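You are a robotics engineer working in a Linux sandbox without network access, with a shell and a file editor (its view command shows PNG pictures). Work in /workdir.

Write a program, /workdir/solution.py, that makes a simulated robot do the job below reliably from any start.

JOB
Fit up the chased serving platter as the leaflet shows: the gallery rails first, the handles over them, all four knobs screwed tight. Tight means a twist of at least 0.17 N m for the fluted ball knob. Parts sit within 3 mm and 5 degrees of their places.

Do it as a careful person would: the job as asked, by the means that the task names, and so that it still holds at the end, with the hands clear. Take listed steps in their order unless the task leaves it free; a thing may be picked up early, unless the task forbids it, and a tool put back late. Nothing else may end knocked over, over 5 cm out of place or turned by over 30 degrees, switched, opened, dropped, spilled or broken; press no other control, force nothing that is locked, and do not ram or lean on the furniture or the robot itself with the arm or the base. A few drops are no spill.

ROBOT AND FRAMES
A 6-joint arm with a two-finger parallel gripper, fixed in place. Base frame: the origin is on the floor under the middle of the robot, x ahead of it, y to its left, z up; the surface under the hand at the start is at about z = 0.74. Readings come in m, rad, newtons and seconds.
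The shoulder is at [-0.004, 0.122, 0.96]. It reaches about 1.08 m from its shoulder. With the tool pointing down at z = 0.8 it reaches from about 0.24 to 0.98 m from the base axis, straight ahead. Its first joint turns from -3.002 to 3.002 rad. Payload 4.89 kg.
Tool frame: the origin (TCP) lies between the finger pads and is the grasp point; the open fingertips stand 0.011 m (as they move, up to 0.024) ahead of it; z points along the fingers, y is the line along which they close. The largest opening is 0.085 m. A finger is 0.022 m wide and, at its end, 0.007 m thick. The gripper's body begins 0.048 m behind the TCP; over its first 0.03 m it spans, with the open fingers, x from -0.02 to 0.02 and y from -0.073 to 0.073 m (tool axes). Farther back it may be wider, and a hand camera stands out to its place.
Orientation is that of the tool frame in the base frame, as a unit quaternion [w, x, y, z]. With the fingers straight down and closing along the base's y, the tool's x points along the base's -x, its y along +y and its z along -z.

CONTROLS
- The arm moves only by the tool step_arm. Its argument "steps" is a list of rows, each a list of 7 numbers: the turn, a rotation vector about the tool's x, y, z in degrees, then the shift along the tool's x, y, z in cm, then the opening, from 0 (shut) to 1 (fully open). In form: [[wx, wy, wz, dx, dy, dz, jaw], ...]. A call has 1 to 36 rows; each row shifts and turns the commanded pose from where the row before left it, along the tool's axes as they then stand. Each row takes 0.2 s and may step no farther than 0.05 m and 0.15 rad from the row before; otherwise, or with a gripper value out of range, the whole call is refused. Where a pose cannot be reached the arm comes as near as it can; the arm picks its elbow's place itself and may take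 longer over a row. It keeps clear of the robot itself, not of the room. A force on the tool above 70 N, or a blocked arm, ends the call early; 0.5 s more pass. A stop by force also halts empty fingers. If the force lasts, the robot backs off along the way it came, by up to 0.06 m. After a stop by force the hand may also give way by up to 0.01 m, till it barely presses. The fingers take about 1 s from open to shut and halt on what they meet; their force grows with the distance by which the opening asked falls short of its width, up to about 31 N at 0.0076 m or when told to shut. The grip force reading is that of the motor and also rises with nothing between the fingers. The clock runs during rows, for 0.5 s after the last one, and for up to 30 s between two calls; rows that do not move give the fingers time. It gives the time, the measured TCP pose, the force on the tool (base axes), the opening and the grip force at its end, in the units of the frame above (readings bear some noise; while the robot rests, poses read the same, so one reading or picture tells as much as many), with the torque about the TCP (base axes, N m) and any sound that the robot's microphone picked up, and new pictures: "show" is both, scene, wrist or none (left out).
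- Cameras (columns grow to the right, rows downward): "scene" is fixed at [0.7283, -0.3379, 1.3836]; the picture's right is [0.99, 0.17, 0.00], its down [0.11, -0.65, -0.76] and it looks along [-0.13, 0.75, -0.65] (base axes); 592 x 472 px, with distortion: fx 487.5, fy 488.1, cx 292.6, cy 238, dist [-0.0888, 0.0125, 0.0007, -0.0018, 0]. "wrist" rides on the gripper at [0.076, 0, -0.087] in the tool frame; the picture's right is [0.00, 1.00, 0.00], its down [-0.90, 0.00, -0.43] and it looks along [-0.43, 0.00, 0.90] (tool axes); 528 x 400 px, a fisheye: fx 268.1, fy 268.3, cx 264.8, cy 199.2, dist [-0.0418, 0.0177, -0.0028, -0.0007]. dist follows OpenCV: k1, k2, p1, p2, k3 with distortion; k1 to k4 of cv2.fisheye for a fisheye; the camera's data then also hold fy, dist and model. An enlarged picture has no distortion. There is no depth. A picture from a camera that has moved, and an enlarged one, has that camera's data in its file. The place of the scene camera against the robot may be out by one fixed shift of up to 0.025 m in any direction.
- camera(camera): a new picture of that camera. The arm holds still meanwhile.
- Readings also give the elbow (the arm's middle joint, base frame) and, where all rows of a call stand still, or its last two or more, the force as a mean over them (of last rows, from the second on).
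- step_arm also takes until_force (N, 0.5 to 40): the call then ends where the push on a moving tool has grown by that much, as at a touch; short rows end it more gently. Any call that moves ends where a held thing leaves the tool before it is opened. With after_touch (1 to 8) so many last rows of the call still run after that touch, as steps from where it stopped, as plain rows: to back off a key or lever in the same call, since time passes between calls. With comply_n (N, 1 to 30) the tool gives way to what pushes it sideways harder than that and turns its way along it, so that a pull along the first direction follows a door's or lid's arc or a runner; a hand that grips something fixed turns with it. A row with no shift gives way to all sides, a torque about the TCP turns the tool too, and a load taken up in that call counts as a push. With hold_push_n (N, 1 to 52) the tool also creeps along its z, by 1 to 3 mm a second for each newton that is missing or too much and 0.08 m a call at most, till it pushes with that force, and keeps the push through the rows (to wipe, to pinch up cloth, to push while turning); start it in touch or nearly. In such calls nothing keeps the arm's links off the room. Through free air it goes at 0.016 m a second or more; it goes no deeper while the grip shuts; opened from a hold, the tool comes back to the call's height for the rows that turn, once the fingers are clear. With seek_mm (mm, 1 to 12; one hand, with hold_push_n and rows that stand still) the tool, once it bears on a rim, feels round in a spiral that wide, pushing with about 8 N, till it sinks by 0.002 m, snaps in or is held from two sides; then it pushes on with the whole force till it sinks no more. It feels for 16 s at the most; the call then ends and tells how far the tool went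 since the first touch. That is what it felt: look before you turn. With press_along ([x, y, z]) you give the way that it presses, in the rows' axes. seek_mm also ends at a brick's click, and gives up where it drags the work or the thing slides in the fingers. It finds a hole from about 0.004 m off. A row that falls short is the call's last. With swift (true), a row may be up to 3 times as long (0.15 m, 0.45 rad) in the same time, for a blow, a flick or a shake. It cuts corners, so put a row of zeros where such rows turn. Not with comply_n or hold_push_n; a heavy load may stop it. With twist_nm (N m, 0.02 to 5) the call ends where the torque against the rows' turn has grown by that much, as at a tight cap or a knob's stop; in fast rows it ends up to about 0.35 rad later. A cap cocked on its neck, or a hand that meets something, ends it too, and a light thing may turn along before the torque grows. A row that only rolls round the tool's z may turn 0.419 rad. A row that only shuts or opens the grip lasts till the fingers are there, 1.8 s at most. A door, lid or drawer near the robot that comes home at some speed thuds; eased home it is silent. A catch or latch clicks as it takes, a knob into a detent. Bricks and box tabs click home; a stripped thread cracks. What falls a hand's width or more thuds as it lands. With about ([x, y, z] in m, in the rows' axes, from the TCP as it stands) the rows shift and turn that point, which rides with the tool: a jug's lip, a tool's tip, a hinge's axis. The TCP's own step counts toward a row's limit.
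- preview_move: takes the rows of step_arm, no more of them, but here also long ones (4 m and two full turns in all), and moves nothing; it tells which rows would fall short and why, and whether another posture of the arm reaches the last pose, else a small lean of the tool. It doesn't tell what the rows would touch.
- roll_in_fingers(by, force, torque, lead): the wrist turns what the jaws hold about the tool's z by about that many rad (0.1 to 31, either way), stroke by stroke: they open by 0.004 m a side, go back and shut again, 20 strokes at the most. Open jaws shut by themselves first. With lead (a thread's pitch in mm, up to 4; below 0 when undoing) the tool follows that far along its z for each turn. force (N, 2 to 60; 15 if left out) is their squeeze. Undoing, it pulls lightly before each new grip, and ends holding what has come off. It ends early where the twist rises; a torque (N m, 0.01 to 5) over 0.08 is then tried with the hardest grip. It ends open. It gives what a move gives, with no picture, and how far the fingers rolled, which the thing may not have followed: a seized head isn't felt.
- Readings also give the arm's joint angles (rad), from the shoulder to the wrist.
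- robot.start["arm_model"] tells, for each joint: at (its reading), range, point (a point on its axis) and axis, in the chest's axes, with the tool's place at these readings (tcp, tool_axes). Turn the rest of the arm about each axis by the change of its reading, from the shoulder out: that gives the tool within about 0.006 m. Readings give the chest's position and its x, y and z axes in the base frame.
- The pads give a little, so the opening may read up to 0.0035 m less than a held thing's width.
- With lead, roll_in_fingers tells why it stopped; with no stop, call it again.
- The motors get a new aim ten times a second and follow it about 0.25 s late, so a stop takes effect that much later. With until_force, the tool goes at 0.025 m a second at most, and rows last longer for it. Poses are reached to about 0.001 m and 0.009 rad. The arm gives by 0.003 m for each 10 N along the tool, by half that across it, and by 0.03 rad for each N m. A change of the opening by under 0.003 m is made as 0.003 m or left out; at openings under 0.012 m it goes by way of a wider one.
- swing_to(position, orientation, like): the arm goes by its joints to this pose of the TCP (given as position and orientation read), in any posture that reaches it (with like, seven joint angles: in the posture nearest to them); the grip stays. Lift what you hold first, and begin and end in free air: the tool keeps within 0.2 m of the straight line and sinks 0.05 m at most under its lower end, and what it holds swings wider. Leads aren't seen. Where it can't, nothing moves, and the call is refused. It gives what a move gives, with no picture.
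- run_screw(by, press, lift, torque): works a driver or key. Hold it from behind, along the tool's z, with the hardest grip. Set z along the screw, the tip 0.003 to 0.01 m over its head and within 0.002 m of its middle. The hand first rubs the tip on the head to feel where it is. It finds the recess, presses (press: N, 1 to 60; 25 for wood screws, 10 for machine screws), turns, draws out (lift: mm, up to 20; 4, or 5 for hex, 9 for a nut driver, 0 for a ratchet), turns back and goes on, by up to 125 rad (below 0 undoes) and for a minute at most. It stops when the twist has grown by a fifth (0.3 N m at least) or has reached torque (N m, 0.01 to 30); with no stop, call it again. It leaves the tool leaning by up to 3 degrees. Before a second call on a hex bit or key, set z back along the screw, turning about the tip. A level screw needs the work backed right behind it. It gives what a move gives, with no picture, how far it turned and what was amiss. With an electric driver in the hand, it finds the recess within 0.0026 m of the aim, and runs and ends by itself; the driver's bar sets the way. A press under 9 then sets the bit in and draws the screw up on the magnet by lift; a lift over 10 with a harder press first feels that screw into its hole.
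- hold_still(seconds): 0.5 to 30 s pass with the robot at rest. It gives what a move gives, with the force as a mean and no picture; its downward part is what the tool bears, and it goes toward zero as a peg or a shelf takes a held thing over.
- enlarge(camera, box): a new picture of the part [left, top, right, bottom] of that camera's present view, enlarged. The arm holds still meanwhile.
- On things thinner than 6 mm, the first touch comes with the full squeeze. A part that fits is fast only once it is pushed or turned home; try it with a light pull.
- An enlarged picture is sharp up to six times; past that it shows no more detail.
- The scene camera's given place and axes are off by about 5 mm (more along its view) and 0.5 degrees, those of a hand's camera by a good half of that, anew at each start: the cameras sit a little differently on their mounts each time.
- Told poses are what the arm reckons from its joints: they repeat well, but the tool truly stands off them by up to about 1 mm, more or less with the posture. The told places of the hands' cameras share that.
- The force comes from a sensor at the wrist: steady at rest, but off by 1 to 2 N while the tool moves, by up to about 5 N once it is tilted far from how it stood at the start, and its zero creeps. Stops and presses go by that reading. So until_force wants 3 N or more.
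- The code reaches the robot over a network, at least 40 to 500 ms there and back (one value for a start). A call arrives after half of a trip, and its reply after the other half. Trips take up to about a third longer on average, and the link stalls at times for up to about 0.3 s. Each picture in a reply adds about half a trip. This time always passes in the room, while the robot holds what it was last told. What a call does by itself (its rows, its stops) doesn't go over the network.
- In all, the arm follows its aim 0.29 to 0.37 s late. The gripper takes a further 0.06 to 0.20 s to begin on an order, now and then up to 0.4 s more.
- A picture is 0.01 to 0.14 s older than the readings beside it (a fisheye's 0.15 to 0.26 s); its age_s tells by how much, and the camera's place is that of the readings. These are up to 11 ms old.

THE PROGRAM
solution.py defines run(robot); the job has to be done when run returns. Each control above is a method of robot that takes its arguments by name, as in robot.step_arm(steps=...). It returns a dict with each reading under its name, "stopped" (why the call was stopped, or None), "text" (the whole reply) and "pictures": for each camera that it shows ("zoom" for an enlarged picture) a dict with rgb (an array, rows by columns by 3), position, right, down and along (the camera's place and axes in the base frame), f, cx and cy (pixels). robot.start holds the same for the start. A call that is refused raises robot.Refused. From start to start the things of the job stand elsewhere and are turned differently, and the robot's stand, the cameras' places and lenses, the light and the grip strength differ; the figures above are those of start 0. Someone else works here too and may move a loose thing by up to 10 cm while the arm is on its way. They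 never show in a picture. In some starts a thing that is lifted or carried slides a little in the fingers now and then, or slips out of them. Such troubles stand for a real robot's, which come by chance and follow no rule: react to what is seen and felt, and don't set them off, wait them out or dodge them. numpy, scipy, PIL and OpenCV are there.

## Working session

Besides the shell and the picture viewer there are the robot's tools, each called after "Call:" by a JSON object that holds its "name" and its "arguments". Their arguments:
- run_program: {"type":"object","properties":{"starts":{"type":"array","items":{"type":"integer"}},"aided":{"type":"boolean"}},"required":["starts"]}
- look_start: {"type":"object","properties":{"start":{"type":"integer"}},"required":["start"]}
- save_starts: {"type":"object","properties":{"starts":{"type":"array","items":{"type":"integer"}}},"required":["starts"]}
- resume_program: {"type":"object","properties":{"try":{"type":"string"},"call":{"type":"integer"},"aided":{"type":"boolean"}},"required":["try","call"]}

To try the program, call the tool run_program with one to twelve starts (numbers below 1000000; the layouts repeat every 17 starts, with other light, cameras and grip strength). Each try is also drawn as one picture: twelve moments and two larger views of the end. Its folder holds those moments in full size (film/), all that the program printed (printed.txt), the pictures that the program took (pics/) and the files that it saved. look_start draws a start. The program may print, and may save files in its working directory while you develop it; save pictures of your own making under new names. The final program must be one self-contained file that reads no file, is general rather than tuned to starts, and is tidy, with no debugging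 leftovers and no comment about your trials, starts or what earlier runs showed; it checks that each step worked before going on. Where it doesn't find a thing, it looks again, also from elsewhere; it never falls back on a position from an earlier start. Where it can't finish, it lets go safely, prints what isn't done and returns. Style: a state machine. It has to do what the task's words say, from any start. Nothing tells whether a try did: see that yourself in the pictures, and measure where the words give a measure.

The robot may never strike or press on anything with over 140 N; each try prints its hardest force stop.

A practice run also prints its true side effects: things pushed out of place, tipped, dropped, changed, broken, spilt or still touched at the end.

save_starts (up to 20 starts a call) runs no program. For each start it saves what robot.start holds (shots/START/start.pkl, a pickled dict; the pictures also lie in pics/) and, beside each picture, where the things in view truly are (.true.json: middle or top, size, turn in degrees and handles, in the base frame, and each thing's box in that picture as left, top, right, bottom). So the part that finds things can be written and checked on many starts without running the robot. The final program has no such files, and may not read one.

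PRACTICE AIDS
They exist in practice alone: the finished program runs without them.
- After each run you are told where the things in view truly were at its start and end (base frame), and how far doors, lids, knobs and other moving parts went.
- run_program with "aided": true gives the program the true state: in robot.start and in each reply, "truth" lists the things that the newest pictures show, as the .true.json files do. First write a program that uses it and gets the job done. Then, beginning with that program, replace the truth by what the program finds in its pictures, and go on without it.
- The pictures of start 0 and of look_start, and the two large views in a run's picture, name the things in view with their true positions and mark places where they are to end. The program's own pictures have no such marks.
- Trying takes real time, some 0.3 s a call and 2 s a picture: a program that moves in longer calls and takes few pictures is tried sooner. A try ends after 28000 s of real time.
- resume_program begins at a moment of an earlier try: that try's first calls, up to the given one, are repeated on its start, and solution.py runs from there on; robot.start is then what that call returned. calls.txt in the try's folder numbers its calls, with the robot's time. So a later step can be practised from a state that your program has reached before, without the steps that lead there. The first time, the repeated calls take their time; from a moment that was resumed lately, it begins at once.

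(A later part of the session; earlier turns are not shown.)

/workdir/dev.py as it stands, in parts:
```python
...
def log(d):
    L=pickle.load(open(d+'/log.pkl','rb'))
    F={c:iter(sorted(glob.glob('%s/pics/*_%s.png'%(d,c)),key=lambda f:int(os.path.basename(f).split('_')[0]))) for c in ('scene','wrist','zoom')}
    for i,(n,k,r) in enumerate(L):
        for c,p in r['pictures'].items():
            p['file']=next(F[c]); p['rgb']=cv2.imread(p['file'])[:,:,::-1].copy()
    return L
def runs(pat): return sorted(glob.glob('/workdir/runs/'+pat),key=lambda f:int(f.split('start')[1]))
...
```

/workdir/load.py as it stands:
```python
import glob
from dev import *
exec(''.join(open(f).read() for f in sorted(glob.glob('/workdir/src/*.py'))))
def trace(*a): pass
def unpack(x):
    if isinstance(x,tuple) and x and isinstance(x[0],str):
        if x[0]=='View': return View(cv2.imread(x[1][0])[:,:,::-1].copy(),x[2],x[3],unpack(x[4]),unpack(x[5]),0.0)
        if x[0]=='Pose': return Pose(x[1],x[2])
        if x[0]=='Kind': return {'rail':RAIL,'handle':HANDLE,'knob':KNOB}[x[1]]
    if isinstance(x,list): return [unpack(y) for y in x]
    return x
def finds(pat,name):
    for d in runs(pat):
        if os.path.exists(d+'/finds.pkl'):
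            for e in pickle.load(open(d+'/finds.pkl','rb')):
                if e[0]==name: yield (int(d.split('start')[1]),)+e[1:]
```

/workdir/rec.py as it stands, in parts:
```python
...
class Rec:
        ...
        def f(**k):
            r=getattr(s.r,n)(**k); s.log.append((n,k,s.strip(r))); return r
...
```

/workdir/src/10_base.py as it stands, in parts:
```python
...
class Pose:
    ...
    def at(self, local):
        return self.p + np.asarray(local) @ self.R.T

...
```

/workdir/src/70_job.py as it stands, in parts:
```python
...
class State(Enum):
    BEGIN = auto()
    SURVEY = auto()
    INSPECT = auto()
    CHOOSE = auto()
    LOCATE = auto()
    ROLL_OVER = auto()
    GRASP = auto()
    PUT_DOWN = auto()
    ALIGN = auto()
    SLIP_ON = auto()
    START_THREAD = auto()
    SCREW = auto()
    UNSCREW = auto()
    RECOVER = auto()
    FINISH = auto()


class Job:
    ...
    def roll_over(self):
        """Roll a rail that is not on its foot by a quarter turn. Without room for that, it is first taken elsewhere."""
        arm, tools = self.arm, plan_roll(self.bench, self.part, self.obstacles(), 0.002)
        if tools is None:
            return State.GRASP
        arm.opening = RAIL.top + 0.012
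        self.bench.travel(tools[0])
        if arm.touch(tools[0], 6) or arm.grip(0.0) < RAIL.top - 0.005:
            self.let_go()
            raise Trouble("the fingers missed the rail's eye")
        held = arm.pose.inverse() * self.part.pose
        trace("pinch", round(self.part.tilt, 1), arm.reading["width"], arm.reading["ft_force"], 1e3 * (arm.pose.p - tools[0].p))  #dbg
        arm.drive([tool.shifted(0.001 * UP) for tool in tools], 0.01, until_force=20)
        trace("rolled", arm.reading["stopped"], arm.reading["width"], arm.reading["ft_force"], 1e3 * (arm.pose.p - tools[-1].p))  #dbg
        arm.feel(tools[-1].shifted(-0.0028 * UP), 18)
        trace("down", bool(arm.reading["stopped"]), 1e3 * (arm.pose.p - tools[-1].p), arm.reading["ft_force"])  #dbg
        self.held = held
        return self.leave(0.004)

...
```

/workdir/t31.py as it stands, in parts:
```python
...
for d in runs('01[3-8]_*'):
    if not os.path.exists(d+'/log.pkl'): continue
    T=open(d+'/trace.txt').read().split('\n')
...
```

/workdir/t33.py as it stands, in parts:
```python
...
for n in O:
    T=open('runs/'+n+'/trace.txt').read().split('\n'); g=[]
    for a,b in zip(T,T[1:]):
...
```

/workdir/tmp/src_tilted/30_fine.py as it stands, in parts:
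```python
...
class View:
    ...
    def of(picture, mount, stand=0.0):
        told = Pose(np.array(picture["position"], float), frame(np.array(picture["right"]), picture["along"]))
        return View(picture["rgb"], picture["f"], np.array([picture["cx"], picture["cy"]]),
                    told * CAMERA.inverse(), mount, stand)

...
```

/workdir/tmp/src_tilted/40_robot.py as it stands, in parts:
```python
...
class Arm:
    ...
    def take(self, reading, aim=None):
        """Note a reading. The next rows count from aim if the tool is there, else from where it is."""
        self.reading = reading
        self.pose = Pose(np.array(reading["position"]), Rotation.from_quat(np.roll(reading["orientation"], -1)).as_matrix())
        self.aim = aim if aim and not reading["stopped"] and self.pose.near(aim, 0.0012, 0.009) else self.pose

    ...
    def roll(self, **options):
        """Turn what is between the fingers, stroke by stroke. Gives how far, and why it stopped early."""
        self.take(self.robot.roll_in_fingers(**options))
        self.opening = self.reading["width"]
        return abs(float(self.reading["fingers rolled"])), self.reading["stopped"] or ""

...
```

```bash
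cd /workdir && cat > t35.py <<'E'
# true tilt of the rail through each roll
from load import *
import sys
for d in runs(sys.argv[1]):
    T=open(d+'/trace.txt').read().split('\n'); L=pickle.load(open(d+'/log.pkl','rb')); n=0
    marks=[(l.split()[1],int(l.split()[-1])) for l in T if l.startswith('==')]
    for (s,a),(_,b) in zip(marks,marks[1:]):
        if s!='ROLL_OVER' or b-a<5: continue
        n+=1
        if n>int(sys.argv[2]): break
        out=[]
        for name,k,r in L[a:b]:
            t=[t for t in r.get('truth') or [] if 'rail' in t['name']]
            if not t: out.append('-'); continue
            t=min(t,key=lambda t:np.linalg.norm(np.subtract(t['centre'],r['position'])))
            out.append('%d/%.1f(w%.0f f%.0f)'%(t['tilt'],1e3*(t['centre'][2]-0.75),1e3*r['width'],r['ft_force'][2]))
        print(d[-3:],a,' '.join(out[-8:]))
E
python3 t35.py '019_*' 7
```

```text
172 78 0/9.0(w30 f1) 0/9.0(w18 f1) 58/13.0(w18 f-5) 59/12.0(w18 f2) 57/12.0(w22 f-4) 90/9.0(w22 f-4) 90/9.0(w26 f-2) 90/9.0(w26 f-6)
172 95 90/9.0(w30 f1) 90/9.0(w18 f1) 148/13.0(w18 f-6) 148/13.0(w18 f5) 90/9.0(w22 f-4) 90/9.0(w21 f-0) 90/9.0(w24 f-0) 90/9.0(w25 f-6)
172 112 90/9.0(w30 f1) 90/9.0(w18 f1) 148/12.0(w18 f-4) 148/12.0(w18 f6) 90/9.0(w22 f-4) 90/9.0(w22 f-3) 90/9.0(w24 f-0) 90/9.0(w25 f-6)
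172 129 90/9.0(w31 f1) 90/9.0(w18 f1) 148/13.0(w18 f-6) 148/12.0(w18 f1) 147/12.0(w22 f-4) 180/9.0(w22 f-4) 180/9.0(w25 f-3) 180/9.0(w25 f-6)
172 169 180/9.0(w30 f1) 180/9.0(w18 f1) 122/12.0(w18 f-6) 122/12.0(w18 f6) 125/12.0(w22 f-3) 123/12.0(w23 f3) 123/12.0(w25 f-2) 90/9.0(w26 f-6)
172 207 90/9.0(w30 f0) 90/9.0(w18 f0) 31/13.0(w18 f-6) 31/12.0(w18 f1) 32/12.0(w22 f-4) 0/9.0(w22 f-4) 0/9.0(w25 f-2) 0/9.0(w25 f-6)
172 247 0/9.0(w31 f1) 0/9.0(w18 f0) 58/13.0(w18 f-6) 59/12.0(w18 f1) 56/12.0(w22 f-4) 90/9.0(w22 f-2) 90/9.0(w25 f-1) 90/9.0(w26 f-6)
177 163 0/9.0(w31 f0) 0/9.0(w18 f0) 58/12.0(w18 f-1) 59/12.0(w18 f8) 59/12.0(w21 f1) 90/9.0(w22 f1) 90/9.0(w24 f4) 90/9.0(w25 f-1)
177 201 90/9.0(w30 f-0) 90/9.0(w18 f0) 148/13.0(w18 f-0) 149/12.0(w18 f7) 148/12.0(w22 f1) 180/9.0(w22 f1) 180/9.0(w25 f2) 180/9.0(w25 f-1)
177 240 180/9.0(w30 f1) 180/9.0(w18 f1) 122/12.0(w18 f0) 122/12.0(w18 f12) 125/12.0(w22 f1) 121/12.0(w23 f7) 121/12.0(w26 f2) 90/9.0(w26 f-1)
177 278 90/9.0(w30 f0) 90/9.0(w18 f0) 32/13.0(w18 f-1) 31/12.0(w18 f7) 32/12.0(w22 f1) 0/9.0(w22 f1) 0/9.0(w25 f3) 0/9.0(w25 f-1)
184 78 0/9.0(w30 f-0) 0/9.0(w18 f0) 59/12.0(w18 f0) 58/12.0(w18 f3) 55/12.0(w22 f3) 90/9.0(w22 f2) 90/9.0(w26 f2) 90/9.0(w26 f0)
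184 116 90/9.0(w30 f-0) 90/9.0(w18 f1) 148/13.0(w18 f0) 149/12.0(w18 f6) 147/12.0(w22 f2) 180/9.0(w22 f2) 180/9.0(w24 f5) 180/9.0(w25 f0)
184 155 180/9.0(w30 f0) 180/9.0(w18 f0) 121/12.0(w18 f3) 121/13.0(w18 f10) 180/9.0(w22 f2) 180/9.0(w22 f4) 180/9.0(w26 f2) 180/9.0(w26 f-0)
184 172 180/9.0(w30 f-0) 180/9.0(w18 f-0) 122/12.0(w18 f2) 122/12.0(w18 f9) 135/12.0(w22 f2) 180/9.0(w22 f6) 180/9.0(w25 f4) 180/9.0(w25 f-1)
184 189 180/9.0(w30 f-0) 180/9.0(w18 f0) 122/12.0(w18 f-1) 122/12.0(w18 f4) 124/12.0(w22 f2) 90/9.0(w22 f2) 90/9.0(w25 f4) 90/9.0(w25 f-1)
184 227 90/9.0(w30 f-1) 90/9.0(w18 f0) 32/14.0(w18 f-0) 32/12.0(w18 f5) 33/12.0(w22 f2) 0/9.0(w22 f2) 0/9.0(w25 f2) 0/9.0(w25 f-1)
184 267 0/9.0(w30 f-0) 0/9.0(w18 f0) 58/12.0(w18 f-0) 58/12.0(w18 f7) 60/12.0(w22 f1) 90/9.0(w22 f3) 90/9.0(w26 f3) 90/9.0(w26 f-0)
197 77 180/9.0(w30 f1) 180/9.0(w18 f1) 121/13.0(w18 f7) 121/13.0(w18 f3) 180/9.0(w22 f5) 180/9.0(w22 f4) 180/9.0(w25 f5) 180/9.0(w25 f2)
197 94 180/9.0(w30 f1) 180/9.0(w18 f0) 122/13.0(w18 f7) 121/13.0(w18 f18) 180/9.0(w22 f4) 180/9.0(w22 f8) 180/9.0(w26 f6) 180/9.0(w26 f2)
197 111 180/9.0(w30 f0) 180/9.0(w18 f1) 122/13.0(w18 f2) 122/13.0(w18 f13) 180/9.0(w22 f5) 180/9.0(w22 f5) 180/9.0(w25 f8) 180/9.0(w26 f2)
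197 128 180/9.0(w30 f0) 180/9.0(w18 f1) 122/13.0(w18 f4) 122/13.0(w18 f14) 180/9.0(w22 f4) 180/9.0(w22 f9) 180/9.0(w26 f5) 180/9.0(w26 f2)
197 145 180/9.0(w30 f0) 180/9.0(w18 f0) 122/13.0(w18 f6) 121/13.0(w18 f18) 180/9.0(w22 f4) 180/9.0(w22 f8) 180/9.0(w26 f6) 180/9.0(w26 f2)
197 162 180/9.0(w30 f0) 180/9.0(w18 f0) 122/13.0(w18 f3) 122/12.0(w18 f13) 180/9.0(w22 f4) 180/9.0(w22 f8) 180/9.0(w26 f5) 180/9.0(w26 f2)
197 179 180/9.0(w30 f0) 180/9.0(w18 f1) 121/13.0(w18 f1) 121/13.0(w18 f10) 180/9.0(w22 f4) 180/9.0(w22 f6) 180/9.0(w26 f5) 180/9.0(w26 f2)
214 77 180/9.0(w30 f1) 180/9.0(w18 f1) 121/13.0(w18 f-0) 121/13.0(w18 f9) 180/9.0(w22 f1) 180/9.0(w22 f4) 180/9.0(w26 f2) 180/9.0(w26 f-1)
214 94 180/9.0(w30 f1) 180/9.0(w18 f1) 121/13.0(w18 f2) 121/13.0(w18 f10) 180/9.0(w22 f1) 180/9.0(w22 f6) 180/9.0(w25 f2) 180/9.0(w26 f-1)
214 111 180/9.0(w30 f1) 180/9.0(w18 f1) 121/13.0(w18 f4) 121/13.0(w18 f14) 180/9.0(w22 f1) 180/9.0(w22 f8) 180/9.0(w25 f3) 180/9.0(w26 f-1)
214 128 180/9.0(w30 f0) 180/9.0(w30 f1) 180/9.0(w0 f1) 180/9.0(w12 f1) 180/9.0(w12 f0)
214 188 180/9.0(w30 f1) 180/9.0(w18 f1) 121/13.0(w18 f9) 121/13.0(w18 f25) 180/9.0(w22 f5) 180/9.0(w21 f17) 180/9.0(w22 f4) 180/9.0(w22 f2)
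214 205 180/9.0(w30 f0) 180/9.0(w18 f1) 121/13.0(w18 f8) 121/13.0(w18 f3) 180/9.0(w22 f5) 180/9.0(w22 f5) 180/9.0(w25 f5) 180/9.0(w25 f2)
214 222 180/9.0(w30 f0) 180/9.0(w18 f1) 121/13.0(w18 f12) 122/13.0(w18 f4) 180/9.0(w22 f5) 180/9.0(w22 f4) 180/9.0(w25 f4) 180/9.0(w25 f2)
231 77 180/9.0(w30 f0) 180/9.0(w18 f1) 121/13.0(w18 f6) 121/13.0(w18 f18) 180/9.0(w22 f4) 180/9.0(w22 f7) 180/9.0(w26 f5) 180/9.0(w26 f1)
231 94 180/9.0(w30 f1) 180/9.0(w18 f1) 121/13.0(w18 f6) 121/13.0(w18 f21) 180/9.0(w22 f4) 180/9.0(w21 f10) 180/9.0(w23 f3) 180/9.0(w26 f2)
231 111 180/9.0(w30 f1) 180/9.0(w18 f1) 122/12.0(w18 f2) 121/12.0(w18 f11) 123/12.0(w22 f3) 90/9.0(w24 f5) 90/9.0(w26 f8) 90/9.0(w26 f1)
231 128 90/9.0(w30 f1) 90/9.0(w18 f1) 32/12.0(w18 f1) 31/12.0(w18 f16) 34/12.0(w22 f4) 33/12.0(w23 f10) 33/12.0(w26 f5) 0/9.0(w26 f2)
231 168 0/9.0(w30 f1) 0/9.0(w18 f1) 58/12.0(w18 f2) 58/12.0(w18 f17) 55/12.0(w22 f3) 57/12.0(w22 f11) 58/12.0(w25 f6) 90/9.0(w26 f1)
231 185 90/9.0(w30 f1) 90/9.0(w30 f0) 90/9.0(w0 f1) 90/9.0(w12 f3) 90/9.0(w12 f-0)
231 268 0/9.0(w30 f1) 0/9.0(w18 f2) 58/13.0(w18 f3) 58/12.0(w18 f13) 55/12.0(w22 f6) 90/9.0(w22 f8) 90/9.0(w26 f7) 90/9.0(w26 f2)
```

```bash
cd /workdir && cat > t36.py <<'E'
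# pinch height against outcome
from load import *
import sys
rows=[]
for d in runs(sys.argv[1]):
    T=open(d+'/trace.txt').read().split('\n'); L=pickle.load(open(d+'/log.pkl','rb'))
    marks=[(l.split()[1],int(l.split()[-1])) for l in T if l.startswith('==')]
    for (s,a),(_,b) in zip(marks,marks[1:]):
        if s!='ROLL_OVER' or b-a<5: continue
        R=[r for _,_,r in L[a:b]]
        k=[i for i,r in enumerate(R) if 0.016<r['width']<0.0195]
        if len(k)<3: continue
        def tr(r):
            t=[t for t in r.get('truth') or [] if 'rail' in t['name']]
            return min(t,key=lambda t:np.linalg.norm(np.subtract(t['centre'],r['position'])))
        def pose(r): return Pose(np.array(r['position']),Rotation.from_quat(np.roll(r['orientation'],-1)).as_matrix())
        p=pose(R[k[-1]]); low=min(p.at([0,s*0.016,0.0235])[2] for s in (1,-1))
        rows.append((round(1e3*(R[k[0]]['position'][2]-0.75-0.0235),1),d[-3:],tr(R[k[0]])['tilt'],'OK ' if tr(R[k[0]])['tilt']!=tr(R[-1])['tilt'] else 'no ',round(1e3*(low-0.75),1),R[k[-1]]['ft_force'][2],round(1e3*(tr(R[k[-1]])['centre'][2]-0.75))))
for r in sorted(rows): print(*r,end=' | ')
E
python3 t36.py '019_*' | fold -w 200
```

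```text
8.8 214 180 no  2.1 3.5 13 | 9.6 197 180 no  0.7 12.5 13 | 9.6 197 180 no  0.9 2.9 13 | 9.9 214 180 OK  1.9 5.6 13 | 10.0 214 180 no  -0.4 9.7 13 | 10.3 197 180 no  0.8 24.1 13 | 10.4 197 180 OK  0.7 
2.1 13 | 10.8 214 180 no  -0.4 14.1 13 | 11.1 197 180 no  0.7 13.6 13 | 11.1 197 180 no  0.8 9.7 13 | 11.1 197 180 no  0.9 19.6 13 | 11.1 197 180 no  1.1 10.9 13 | 11.1 214 90 no  2.5 1.9 13 | 11.2 18
4 180 no  1.2 6.6 13 | 11.5 172 90 no  0.7 4.8 13 | 11.5 172 90 no  0.7 6.7 13 | 11.6 197 90 no  1.0 17.3 13 | 11.6 197 180 no  0.7 17.6 13 | 11.6 197 180 no  0.8 15.0 13 | 11.6 197 180 no  0.9 13.0 1
3 | 11.6 197 180 no  1.0 16.2 13 | 11.6 214 180 no  2.2 3.2 13 | 11.6 231 180 no  1.0 20.9 13 | 11.7 197 180 no  0.7 16.2 13 | 11.7 197 180 no  0.7 18.2 13 | 11.7 197 180 no  0.8 11.6 13 | 11.7 214 18
0 no  -0.6 9.3 13 | 11.8 172 90 no  0.7 6.2 13 | 11.8 197 180 no  0.9 12.8 12 | 11.8 214 180 no  2.2 24.6 13 | 11.8 231 180 no  1.0 17.5 13 | 12.0 172 180 OK  0.4 5.4 12 | 12.0 184 180 no  1.2 10.2 13
 | 12.2 172 90 no  0.5 6.3 12 | 12.2 197 0 OK  0.7 16.7 12 | 12.2 214 90 no  2.4 2.0 13 | 12.3 214 90 no  2.3 5.1 13 | 12.4 184 180 no  1.1 8.7 12 | 12.5 172 180 OK  0.5 5.8 12 | 12.5 197 180 no  0.7 
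11.7 12 | 12.7 184 90 OK  1.2 4.6 12 | 12.8 172 90 OK  0.7 1.2 12 | 12.9 214 90 no  2.3 2.4 12 | 13.0 172 0 OK  0.4 0.7 12 | 13.1 172 90 OK  0.5 2.0 12 | 13.1 184 180 OK  0.9 5.3 12 | 13.2 177 180 OK 
 0.9 11.8 12 | 13.2 184 0 OK  1.1 3.0 12 | 13.2 231 0 OK  1.1 12.6 12 | 13.3 172 0 OK  0.7 2.1 12 | 13.3 197 180 OK  0.7 10.2 12 | 13.3 231 180 OK  1.0 11.6 12 | 13.4 184 180 OK  1.0 4.5 12 | 13.5 172
 90 OK  0.6 0.6 12 | 13.5 184 90 OK  1.3 6.0 12 | 13.6 172 90 OK  0.5 0.6 12 | 13.6 231 0 OK  1.0 17.0 12 | 13.7 231 90 no  0.9 11.8 9 | 13.9 177 90 OK  1.3 7.1 12 | 13.9 231 90 OK  1.1 16.4 12 | 14.0
 197 90 OK  1.0 6.8 12 | 14.3 177 0 OK  1.4 8.3 12 | 14.3 177 90 OK  1.5 7.0 12 | 14.3 184 90 OK  1.3 3.6 12 | 14.3 197 90 OK  0.7 6.9 12 | 14.3 231 180 OK  0.9 11.2 12 | 14.4 231 90 no  1.1 11.1 12 |
 14.9 184 0 OK  1.5 6.9 12 | 15.3 184 90 OK  1.9 5.9 12 | 
```

```bash
cd /workdir && tail -32 runs/019_start231/trace.txt | cut -c1-200; grep -n -B8 -A3 "missed" runs/019_start214/trace.txt | cut -c1-200
```

```text
== CHOOSE 918.6 560
== LOCATE 918.6 560
rail 4 [(0.9, 0.01), (0.8, 0.02), (0.9, 0.02), (0.82, 0.02)] [0.5345 0.2851 0.7508] [2.99 0.47 8.82]
TILT 0 0
== GRASP 926.9 568
glimpse (0.9, [0.86, 0.24], np.float64(2.0)) 0.0257
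touched on the way down [ 0.37  0.35 -9.77] [0.7, 0.2, 0.8]
== SURVEY 937.9 575
[('r', 0.65, [0.537, 0.286]), ('h', np.float64(0.65), [0.736, 0.207]), ('h', np.float64(0.61), [0.356, 0.562]), ('k', 0.81, [0.514, 0.51]), ('k', 0.8, [0.729, 0.047]), ('k', 0.8, [0.669, 0.102]), ('k'
== INSPECT 964.8 593
platter 8 8 [0.6483 0.3905 0.795 ] [1.51 1.9 ] 50.2749 None
on seat 0 [None, None, None, None] [[0.0, 0.0, 0.0], [0.0, 0.0, 0.0]]
== CHOOSE 992.1 605
== LOCATE 992.1 605
rail 4 [(0.81, 0.02), (0.9, 0.01), (0.81, 0.02), (0.9, 0.02)] [0.5348 0.2853 0.7504] [-1.94 -0.55  8.41]
TILT 0 0
== GRASP 1001.3 613
glimpse (0.91, [0.91, -0.1], np.float64(0.8)) 0.0257
touched on the way down [ -0.22  -0.11 -10.5 ] [1.0, -0.3, 0.2]
== SURVEY 1012.3 620
[('r', 0.64, [0.531, 0.285]), ('h', 0.69, [0.735, 0.207]), ('h', 0.68, [0.357, 0.563]), ('k', 0.81, [0.515, 0.51]), ('k', 0.81, [0.671, 0.102]), ('k', 0.78, [0.729, 0.047]), ('k', 0.76, [0.232, 0.602]
== INSPECT 1055.7 652
platter 8 8 [0.6483 0.3899 0.795 ] [1.51 1.81] 50.2749 None
on seat 0 [None, None, None, None] [[0.0, 0.0, 0.0], [0.0, 0.0, 0.0]]
== CHOOSE 1091.0 664
== LOCATE 1091.0 664
rail 4 [(0.9, 0.0), (0.8, 0.03), (0.9, 0.02), (0.82, 0.02)] [0.5347 0.2852 0.7501] [3.24 0.53 8.09]
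TILT 0 0
== GRASP 1098.3 672
glimpse (0.91, [1.03, 0.17], np.float64(0.3)) 0.0259
touched on the way down [ -0.01   0.56 -10.67] [-0.6, -0.6, 1.7]
== SURVEY 1109.2 679
34-== ROLL_OVER 182.3 111
35-pinch 3.1 0.018 [-0.6, 0.2, 0.9] [-0.76 -0.65  0.1 ]
36-rolled None 0.018 [-0.7, -0.3, 3.5] [-0.4214 -0.7328  0.9248]
37-down False [-0.4214 -0.8328  0.9248] [-2.3, -0.7, 14.1]
38-== LOCATE 203.5 120
39-rail 3 [(0.89, 0.31), None, (0.88, 0.68), (0.78, 0.09)] [0.4186 0.5081 0.7481] [-8.31  8.88 -4.02]
40-TILT 180 180
41-== ROLL_OVER 211.5 128
42:TROUBLE the fingers missed the rail's eye [0.4972 0.6012 0.8132]
43-== RECOVER 224.9 133
44-== SURVEY 228.6 136
45-[('r', 0.67, [0.446, 0.476]), ('r', 0.56, [0.706, 0.266]), ('h', np.float64(0.7), [0.736, 0.207]), ('h', 0.69, [0.358, 0.563]), ('k', 0.81, [0.671, 0.102]), ('k', 0.8, [0.516, 0.509]), ('k', 0.78, 
```

```bash
cd /workdir && cat src/30_fine.py
```

```text
# ---------------------------------------------------------------- pictures

CAMERA = Pose(np.array([0.0764, 0.0, -0.087]),
              np.array([[0, 1, 0], [-0.90283, 0, -0.43], [-0.43, 0, 0.90283]]).T)
MOUNT_SPREAD = (0.003, 0.003, 0.003, 0.005, 0.005, 0.005)       # how far the camera may sit off that: shifts, then turns

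# ways to mix a picture's (logarithmic) colours before its edges are taken
PLAIN = np.eye(3, dtype=np.float32)
VIVID = 3 * PLAIN - 2 / 3
GOLD = np.array([[0, 0, 0], [2, 2, 2], [-2, -2, -2]], np.float32)


@dataclass
class View:
    """An enlarged picture of the hand camera, with the tool's pose and the camera's place on the tool."""
    rgb: np.ndarray
    f: float
    centre: np.ndarray
    tool: Pose
    mount: Pose
    stand: float                # when the arm came to that pose; views with the same stand share its error

    @staticmethod
    def of(picture, mount, stand=0.0):
        told = Pose(np.array(picture["position"], float), frame(np.array(picture["right"]), picture["along"]))
        return View(picture["rgb"], picture["f"], np.array([picture["cx"], picture["cy"]]),
                    told * CAMERA.inverse(), mount, stand)

    @property
    def camera(self):
        return self.tool * self.mount

    def project(self, points, mount=None):
        local = (self.tool * (mount or self.mount)).local(points)
        return local[..., :2] / np.maximum(local[..., 2:], 1e-6) * self.f + self.centre

    def onto(self, point, origin, normal):
        """Where the ray through a point meets a plane."""
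        eye = self.camera.p
        return eye + (point - eye) * ((origin - eye) @ normal) / ((point - eye) @ normal)

    def holds(self, points, margin=0):
        pixels = self.project(points)
        size = np.array(self.rgb.shape[1::-1])
        return np.all((pixels >= margin) & (pixels <= size - 1 - margin), axis=-1)

    def sample(self, points, blur=0.0):
        """Colours at a 2-D array of points."""
        rgb = cv2.GaussianBlur(self.rgb, (0, 0), blur) if blur > 0.7 else self.rgb
        return cv2.remap(rgb.astype(np.float32), self.project(points).astype(np.float32), None, cv2.INTER_LINEAR,
                         borderMode=cv2.BORDER_REPLICATE)


class Patch:
    """A view laid flat on a plane, with the directions of its edges."""

    def __init__(self, view, plane, half, step, mix=PLAIN, crisp=0.0, floor=1e-6):
        self.view, self.plane, self.step = view, plane, step
        self.n = int(round(half / step))
        ticks = np.arange(-self.n, self.n + 1) * step
        x, y = np.meshgrid(ticks, ticks)
        self.points = plane.at(np.dstack([x, y, 0 * x]))
        self.seen = view.holds(self.points, 2)
        pixel = np.linalg.norm(plane.p - view.camera.p) / view.f
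        self.rgb = view.sample(self.points, 0.4 * step / pixel)
        smooth = np.log(cv2.GaussianBlur(self.rgb, (0, 0), max(0.8, pixel / step)) + 12) @ mix
        gx = cv2.Sobel(smooth, -1, 1, 0) * self.seen[..., None]
        gy = cv2.Sobel(smooth, -1, 0, 1) * self.seen[..., None]
        slope = (gx + 1j * gy).astype(np.complex64)
        power = (np.abs(slope) ** 2).mean(-1)
        grain = np.median(power[self.seen]) if self.seen.any() else 0.0
        faint = floor + 2 * grain + crisp * cv2.GaussianBlur(power, (0, 0), 4.0)
        self.lines = (slope ** 2).mean(-1) / (power + faint)        # edge directions, either way round
        self.rises = slope.mean(-1) / np.sqrt(power + faint)        # which way it gets brighter

    def flatten(self, points):
        """Where points show in the patch, as complex numbers in pixels from its middle."""
        eye, local = self.plane.local(self.view.camera.p), self.plane.local(points)
        flat = eye + (local - eye) * (eye[2] / (eye[2] - local[..., 2:]))
        return (flat[..., 0] + 1j * flat[..., 1]) / self.step

    def match(self, line, reach, bright=0):
        """How well a closed or open line of points fits the edges, for each shift up to reach.

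        bright is +1 if the left of the line has to be the brighter side, -1 the darker, 0 either.
        """
        flat = self.flatten(line)
        normals = 1j * np.gradient(flat)
        normals /= np.abs(normals) + 1e-9
        r = int(reach / self.step)
        image = self.rises if bright else self.lines
        weights = bright * np.conj(normals) if bright else np.conj(normals) ** 2
        pad = max(0, r + int(np.abs(flat).max()) + 2 - self.n)
        image = np.pad(image, pad) if pad else image
        total = np.zeros((2 * r + 1, 2 * r + 1), np.complex64)
        for spot, weight in zip(flat, weights.astype(np.complex64)):
            col, row = (int(round(c)) + self.n + pad - r for c in (spot.real, spot.imag))
            total += weight * image[row:row + 2 * r + 1, col:col + 2 * r + 1]
        return total.real / len(flat)

    def support(self, line):
        """How well each point of a line fits the edges just where it is."""
        flat = self.flatten(line)
        normals = 1j * np.gradient(flat)
        edges = map_coordinates(self.lines, [flat.imag + self.n, flat.real + self.n], order=1)
        return (edges * np.conj(normals / (np.abs(normals) + 1e-9)) ** 2).real

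    def peaks(self, scores, count=1, apart=0.005, least=-1.0):
        """The best places of a map from match, as (score, point)."""
        top = maximum_filter(scores, size=2 * int(apart / self.step) + 1)
        rows, cols = np.nonzero((scores >= top) & (scores > least))
        r = len(scores) // 2
        return [(float(scores[rows[k], cols[k]]), self.plane.at(np.array([cols[k] - r, rows[k] - r, 0]) * self.step))
                for k in np.argsort(-scores[rows, cols])[:count]]


class Mosaic(Patch):
    """Several views laid flat on one plane. With sharp, each spot is taken mainly from the view most straight above it."""

    def __init__(self, views, plane, half, step, mix, sharp=0):
        self.view, self.plane, self.step, self.n = views[0], plane, step, int(round(half / step))
        lines, rises, shares = 0, 0, 1e-9
        for view in views:
            patch = Patch(view, plane, half, step, mix, floor=0.6)
            share = patch.seen / np.linalg.norm(patch.points - view.camera.p, axis=-1) ** sharp
            lines, rises, shares = lines + share * patch.lines, rises + share * patch.rises, shares + share
        self.lines, self.rises = (lines / shares).astype(np.complex64), (rises / shares).astype(np.complex64)

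    def search(self, shape, yaws, bright=False, count=1):
        """The poses in the plane, as (score, pose), at which a shape fits best. A shape is a list of lines."""
        def planes(image):
            return np.dstack([image.real, image.imag]).astype(np.float32)

        image, found = planes(self.rises if bright else self.lines), []
        for yaw in yaws:
            lines = [line @ [1, 1j, 0] * np.exp(1j * yaw) / self.step for line in shape]
            spots, normals = np.hstack(lines), np.exp(1j * np.angle(1j * np.hstack([np.gradient(line) for line in lines])))
            r = int(np.abs(spots).max()) + 1
            stencil = np.zeros((2 * r + 1, 2 * r + 1), complex)
            np.add.at(stencil, tuple(np.round([spots.imag + r, spots.real + r]).astype(int)), normals ** (1 if bright else 2))
            scores = cv2.matchTemplate(image, planes(stencil), cv2.TM_CCORR) / len(spots)
            found += [(score, Pose(point, self.plane.R @ turn(UP * yaw))) for score, point in self.peaks(scores, count, 0.02)]
        return sorted(found, key=lambda entry: -entry[0])


def circle(plane, radius, count=40, start=0.0, span=2 * np.pi, below=0.0):
    angles = start + (np.arange(count) + 0.5) / count * span
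    return plane.at(np.column_stack([radius * np.cos(angles), radius * np.sin(angles), 0 * angles - below]))


def stroke(a, b, count=12):
    return a + (b - a) * np.linspace(0, 1, count)[:, None]


def rectangle(size, spacing, corner=0.0):
    """The four sides of a rectangle about the origin, anticlockwise, less the corners."""
    corners = np.sign(STUDS) * [*size / 2, 0]
    return [stroke(a + corner * unit(b - a), b - corner * unit(b - a), max(3, int(np.linalg.norm(b - a) / spacing)))
            for a, b in zip(corners, np.roll(corners, -1, axis=0))]


def polar(view, plane, radii):
    """Logarithmic colours along spokes from the plane's origin, and the spokes."""
    spokes = circle(Pose(np.zeros(3), np.eye(3)), 1.0, 72)
    return np.log(view.sample(plane.at(spokes[:, None] * np.asarray(radii)[None, :, None])) + 40), spokes


def sharpen_circle(view, plane, radius, slack, bright=0):
    """Fit a circle to the edge that runs within slack of a rough one. Gives its middle and radius."""
    offsets = np.linspace(-2 * slack, 2 * slack, 65)
    colours, spokes = polar(view, plane, radius + offsets)
    slope = np.gradient(cv2.GaussianBlur(np.exp(colours), (0, 1), 2.0), axis=1)
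    slope = np.maximum(-bright * slope.mean(-1), 0) if bright else np.linalg.norm(slope, axis=-1)
    slope *= np.exp(-(offsets / (1.5 * slack)) ** 4)
    found = offsets[slope.argmax(1)]
    trust = np.minimum(1, slope.max(1) / (np.median(slope.max(1)) + 1e-6))
    terms = np.column_stack([spokes[:, :2], np.ones(len(spokes))])
    fit = least_squares(lambda x: trust * (terms @ x - found) / slack, np.zeros(3), loss="cauchy", f_scale=0.15,
                        x_scale=slack).x
    return plane.at([fit[0], fit[1], 0]), radius + fit[2]


@dataclass
class Sighting:
    """A feature as seen in one view. Its point lies on the right ray; how far along is only rough."""
    view: View
    point: np.ndarray
    score: float
    sunk: float = 0.0           # how plainly an eye shows a countersink

    def miss(self, point, mount=None):
        """How far the sighting's ray passes from a point, across the picture."""
        pixels = self.view.project(point, mount) - self.view.project(self.point)
        return pixels * np.linalg.norm(point - self.view.camera.p) / self.view.f


def find_stud(view, guess, axis, reach, under=None):
    """The middle of a stud's flat tip, or None. The eye of a part that lies under the tip helps to find it."""
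    plane = Pose(guess, frame(view.camera.p - guess + 1e-4 * view.camera.R[:, 0], axis))
    patch = Patch(view, plane, reach + (0.022 if under else 0.008), 0.00016)
    tip = circle(plane, TIP_RADIUS)
    bright = patch.match(tip, reach, bright=1)
    scores = 0.45 * np.maximum(bright, 0.8 * patch.match(tip, reach))
    scores += 0.3 * patch.match(circle(plane, STUD_RADIUS, 24, np.pi / 2, np.pi, 0.0012), reach)
    for side in (-STUD_RADIUS, STUD_RADIUS):
        scores += 0.125 * patch.match(stroke(plane.at([0, side, -0.0015]), plane.at([0, side, -0.008]), 6), reach)
    if under:
        rims = patch.match(circle(plane, under.rim, 48, below=-under.seat - under.top), reach)
        scores += 0.6 * (maximum_filter(rims, 11) - rims.max())
    score, point = patch.peaks(scores)[0]
    if score < 0.4 or not view.holds(point, 8):
        return None
    if bright.flat[scores.argmax()] > 0.6:
        point, _ = sharpen_circle(view, Pose(point, plane.R), TIP_RADIUS, 0.0004, bright=1)
    return Sighting(view, point, score)


def find_eye(view, guess, axis, rim, reach):
    """The middle of an eye's top face, or None."""
    plane = Pose(guess, frame(view.camera.R[:, 0], axis))
    patch = Patch(view, plane, reach + rim + 0.002, 0.00025, crisp=0.2)
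    found = []
    for scale in (0.88, 0.94, 1.0, 1.06, 1.12):
        outer = patch.match(circle(plane, rim * scale, 56), reach)
        holes = [patch.match(circle(plane, radius * scale), reach) for radius in (HOLE_RADIUS, SINK_RADIUS)]
        found.append((*patch.peaks((outer + np.maximum(*holes)) / 2)[0], scale))
    score, point, scale = max(found, key=lambda entry: entry[0])
    if score < 0.6 or not view.holds(point, 8):
        return None
    point, radius = sharpen_circle(view, Pose(point, plane.R), HOLE_RADIUS * scale, 0.0005)
    rings, _ = polar(view, Pose(point, plane.R), radius + np.array([0.0006, 0.0018]) * scale)
    sunk = float(np.abs(rings[:, 0] - rings[:, 1]).mean())
    return Sighting(view, view.camera.p + (point - view.camera.p) * HOLE_RADIUS / radius, score, sunk)


def find_rim(view, guess, axis, rim, reach):
    """The middle of the top face of an eye that sits on a stud, or None."""
    plane = Pose(guess, frame(view.camera.p - guess + 1e-4 * view.camera.R[:, 0], axis))
    patch = Patch(view, plane, reach + rim + 0.002, 0.00025, VIVID, crisp=0.3)
    scores = 0.65 * patch.match(circle(plane, rim, 56), reach)
    scores += 0.35 * patch.match(circle(plane, HOLE_RADIUS, 20, -np.pi / 2, np.pi), reach)
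    score, point = patch.peaks(scores)[0]
    return Sighting(view, point, score) if score > 0.4 else None


def fit_pose(start, model, sightings, spread, mount=None, stray=0.0):
    """The pose that puts the model's points on their sightings, given as (index, Sighting or None).

    spread tells how far each of the six ways of start may be off, and stray how far the arm may be off at each stand.
    With mount, the camera's place on the tool is fitted too. Sightings that disagree are left out.
    Gives the pose, the mount and those kept.
    """
    sightings = [entry for entry in sightings if entry[1]]
    stands = sorted({sighting.view.stand for _, sighting in sightings})
    spread = np.concatenate([spread, MOUNT_SPREAD, np.full(3 * len(stands), stray)])

    def unpack(x):
        return start.nudged((x * spread)[:6]), mount and mount.nudged((x * spread)[6:12])

    def misses(x):
        (pose, fitted), strays = unpack(x), dict(zip(stands, (x * spread)[12:].reshape(-1, 3)))
        return np.array([sighting.miss(pose.at(model[k]) + strays[sighting.view.stand], fitted) for k, sighting in sightings])

    while sightings:
        x = least_squares(lambda x: np.append(misses(x) / 0.0003, x), np.zeros(len(spread)), loss="soft_l1").x
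        sizes = np.linalg.norm(misses(x), axis=1)
        if sizes.max() < 0.0012:
            return *unpack(x), sightings
        del sightings[sizes.argmax()]
    return start, mount, []
```

```bash
cd /workdir && grep -n -E "^(TROUBLE|RIGHTED|rest|rail|lying|grip|touched|==)" runs/019_start231/trace.txt | sed -E 's/\[\([^]]*\)\]//; s/ +/ /g' | sed -n 34,84p | cut -c1-130; ls runs/019_start231/film
```

```text
59:== LOCATE 256.0 160
60:rail 4 [0.4163 0.5136 0.75 ] [ 0.66 0.24 -0.65]
62:== ROLL_OVER 262.7 168
66:== LOCATE 282.9 177
67:rail 0 [None, None, None, None] [0.4251 0.5052 0.753 ] [0. 0. 0.]
68:rail 0 [None, None, None, None] [0.4251 0.5052 0.753 ] [0. 0. 0.]
69:lying rail 4 [0.67, 0.52, 0.69, 0.55] [0.4378 0.4938 0.7611] [-0.76 0.65 -0. ] [ 6.15 -5.25 -0.82]
71:== ROLL_OVER 290.6 185
72:TROUBLE the fingers missed the rail's eye [0.5099 0.5922 0.8218]
73:== RECOVER 302.9 190
74:== SURVEY 306.6 193
76:== INSPECT 349.6 225
79:== CHOOSE 384.8 237
80:== LOCATE 384.8 237
81:rail 4 [0.7044 0.2642 0.7504] [-1.35 -2.03 8.36]
83:== GRASP 391.9 245
85:grip 0.0032 21.1 [0.4, -0.2, 0.5] [-27.07 -0.35 28.39] True 0
87:== ALIGN 402.9 252
88:RIGHTED 2
89:== PUT_DOWN 402.9 252
90:rest [-119.98 -32.94 28.4 ] [-0. -0. -1.] -1.0597
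92:== LOCATE 421.2 260
93:rail 4 [0.5102 0.2575 0.7502] [ 0.29 -0.43 0.15]
95:== ROLL_OVER 427.9 268
99:== LOCATE 448.7 277
100:rail 0 [None, None, None, None] [0.5176 0.266 0.7545] [0. 0. 0.]
101:rail 0 [None, None, None, None] [0.5176 0.266 0.7545] [0. 0. 0.]
102:lying rail 4 [0.46, 0.68, 0.48, 0.71] [0.5274 0.2771 0.7599] [-0.69 -0.72 -0. ] [ 3.59 4.47 -3.58]
104:== ROLL_OVER 456.5 285
108:== LOCATE 476.6 294
109:rail 4 [0.5309 0.2823 0.7498] [ 3.77 3.53 -3.11]
111:== ROLL_OVER 484.5 302
112:== GRASP 484.5 302
114:touched on the way down [-0.32 -0.14 -5.67] [0.5, 0.0, -0.3]
115:grip 0.0032 21.3 [0.9, -0.2, 0.1] [-26.75 0.33 16.77] False 0
116:== PUT_DOWN 502.2 310
117:rest [-119.68 -86.75 34.77] [ 0. 0. -1.] 2.173
119:== LOCATE 517.9 318
120:rail 4 [0.5101 0.259 0.7495] [-0.02 0.4 -0.01]
122:== ROLL_OVER 529.0 326
126:== LOCATE 550.1 335
127:rail 0 [None, None, None, None] [0.5171 0.2668 0.7539] [0. 0. 0.]
128:rail 0 [None, None, None, None] [0.5171 0.2668 0.7539] [0. 0. 0.]
129:lying rail 4 [0.48, 0.7, 0.49, 0.71] [0.5295 0.28 0.7596] [-0.71 -0.71 -0. ] [ 6.21 6.62 -3.24]
131:== ROLL_OVER 557.9 343
135:== LOCATE 577.9 352
136:rail 4 [0.5345 0.2853 0.7508] [ 3.68 3.19 -2.73]
138:== GRASP 585.6 360
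140:touched on the way down [-0.24 1.27 -9.66] [0.2, 0.1, 2.7]
141:== SURVEY 596.5 367
143:== INSPECT 622.6 385
00_0s.png
01_57s.png
02_91s.png
03_116s.png
04_167s.png
05_234s.png
06_332s.png
07_497s.png
08_685s.png
09_822s.png
10_965s.png
11_1113s.png
```

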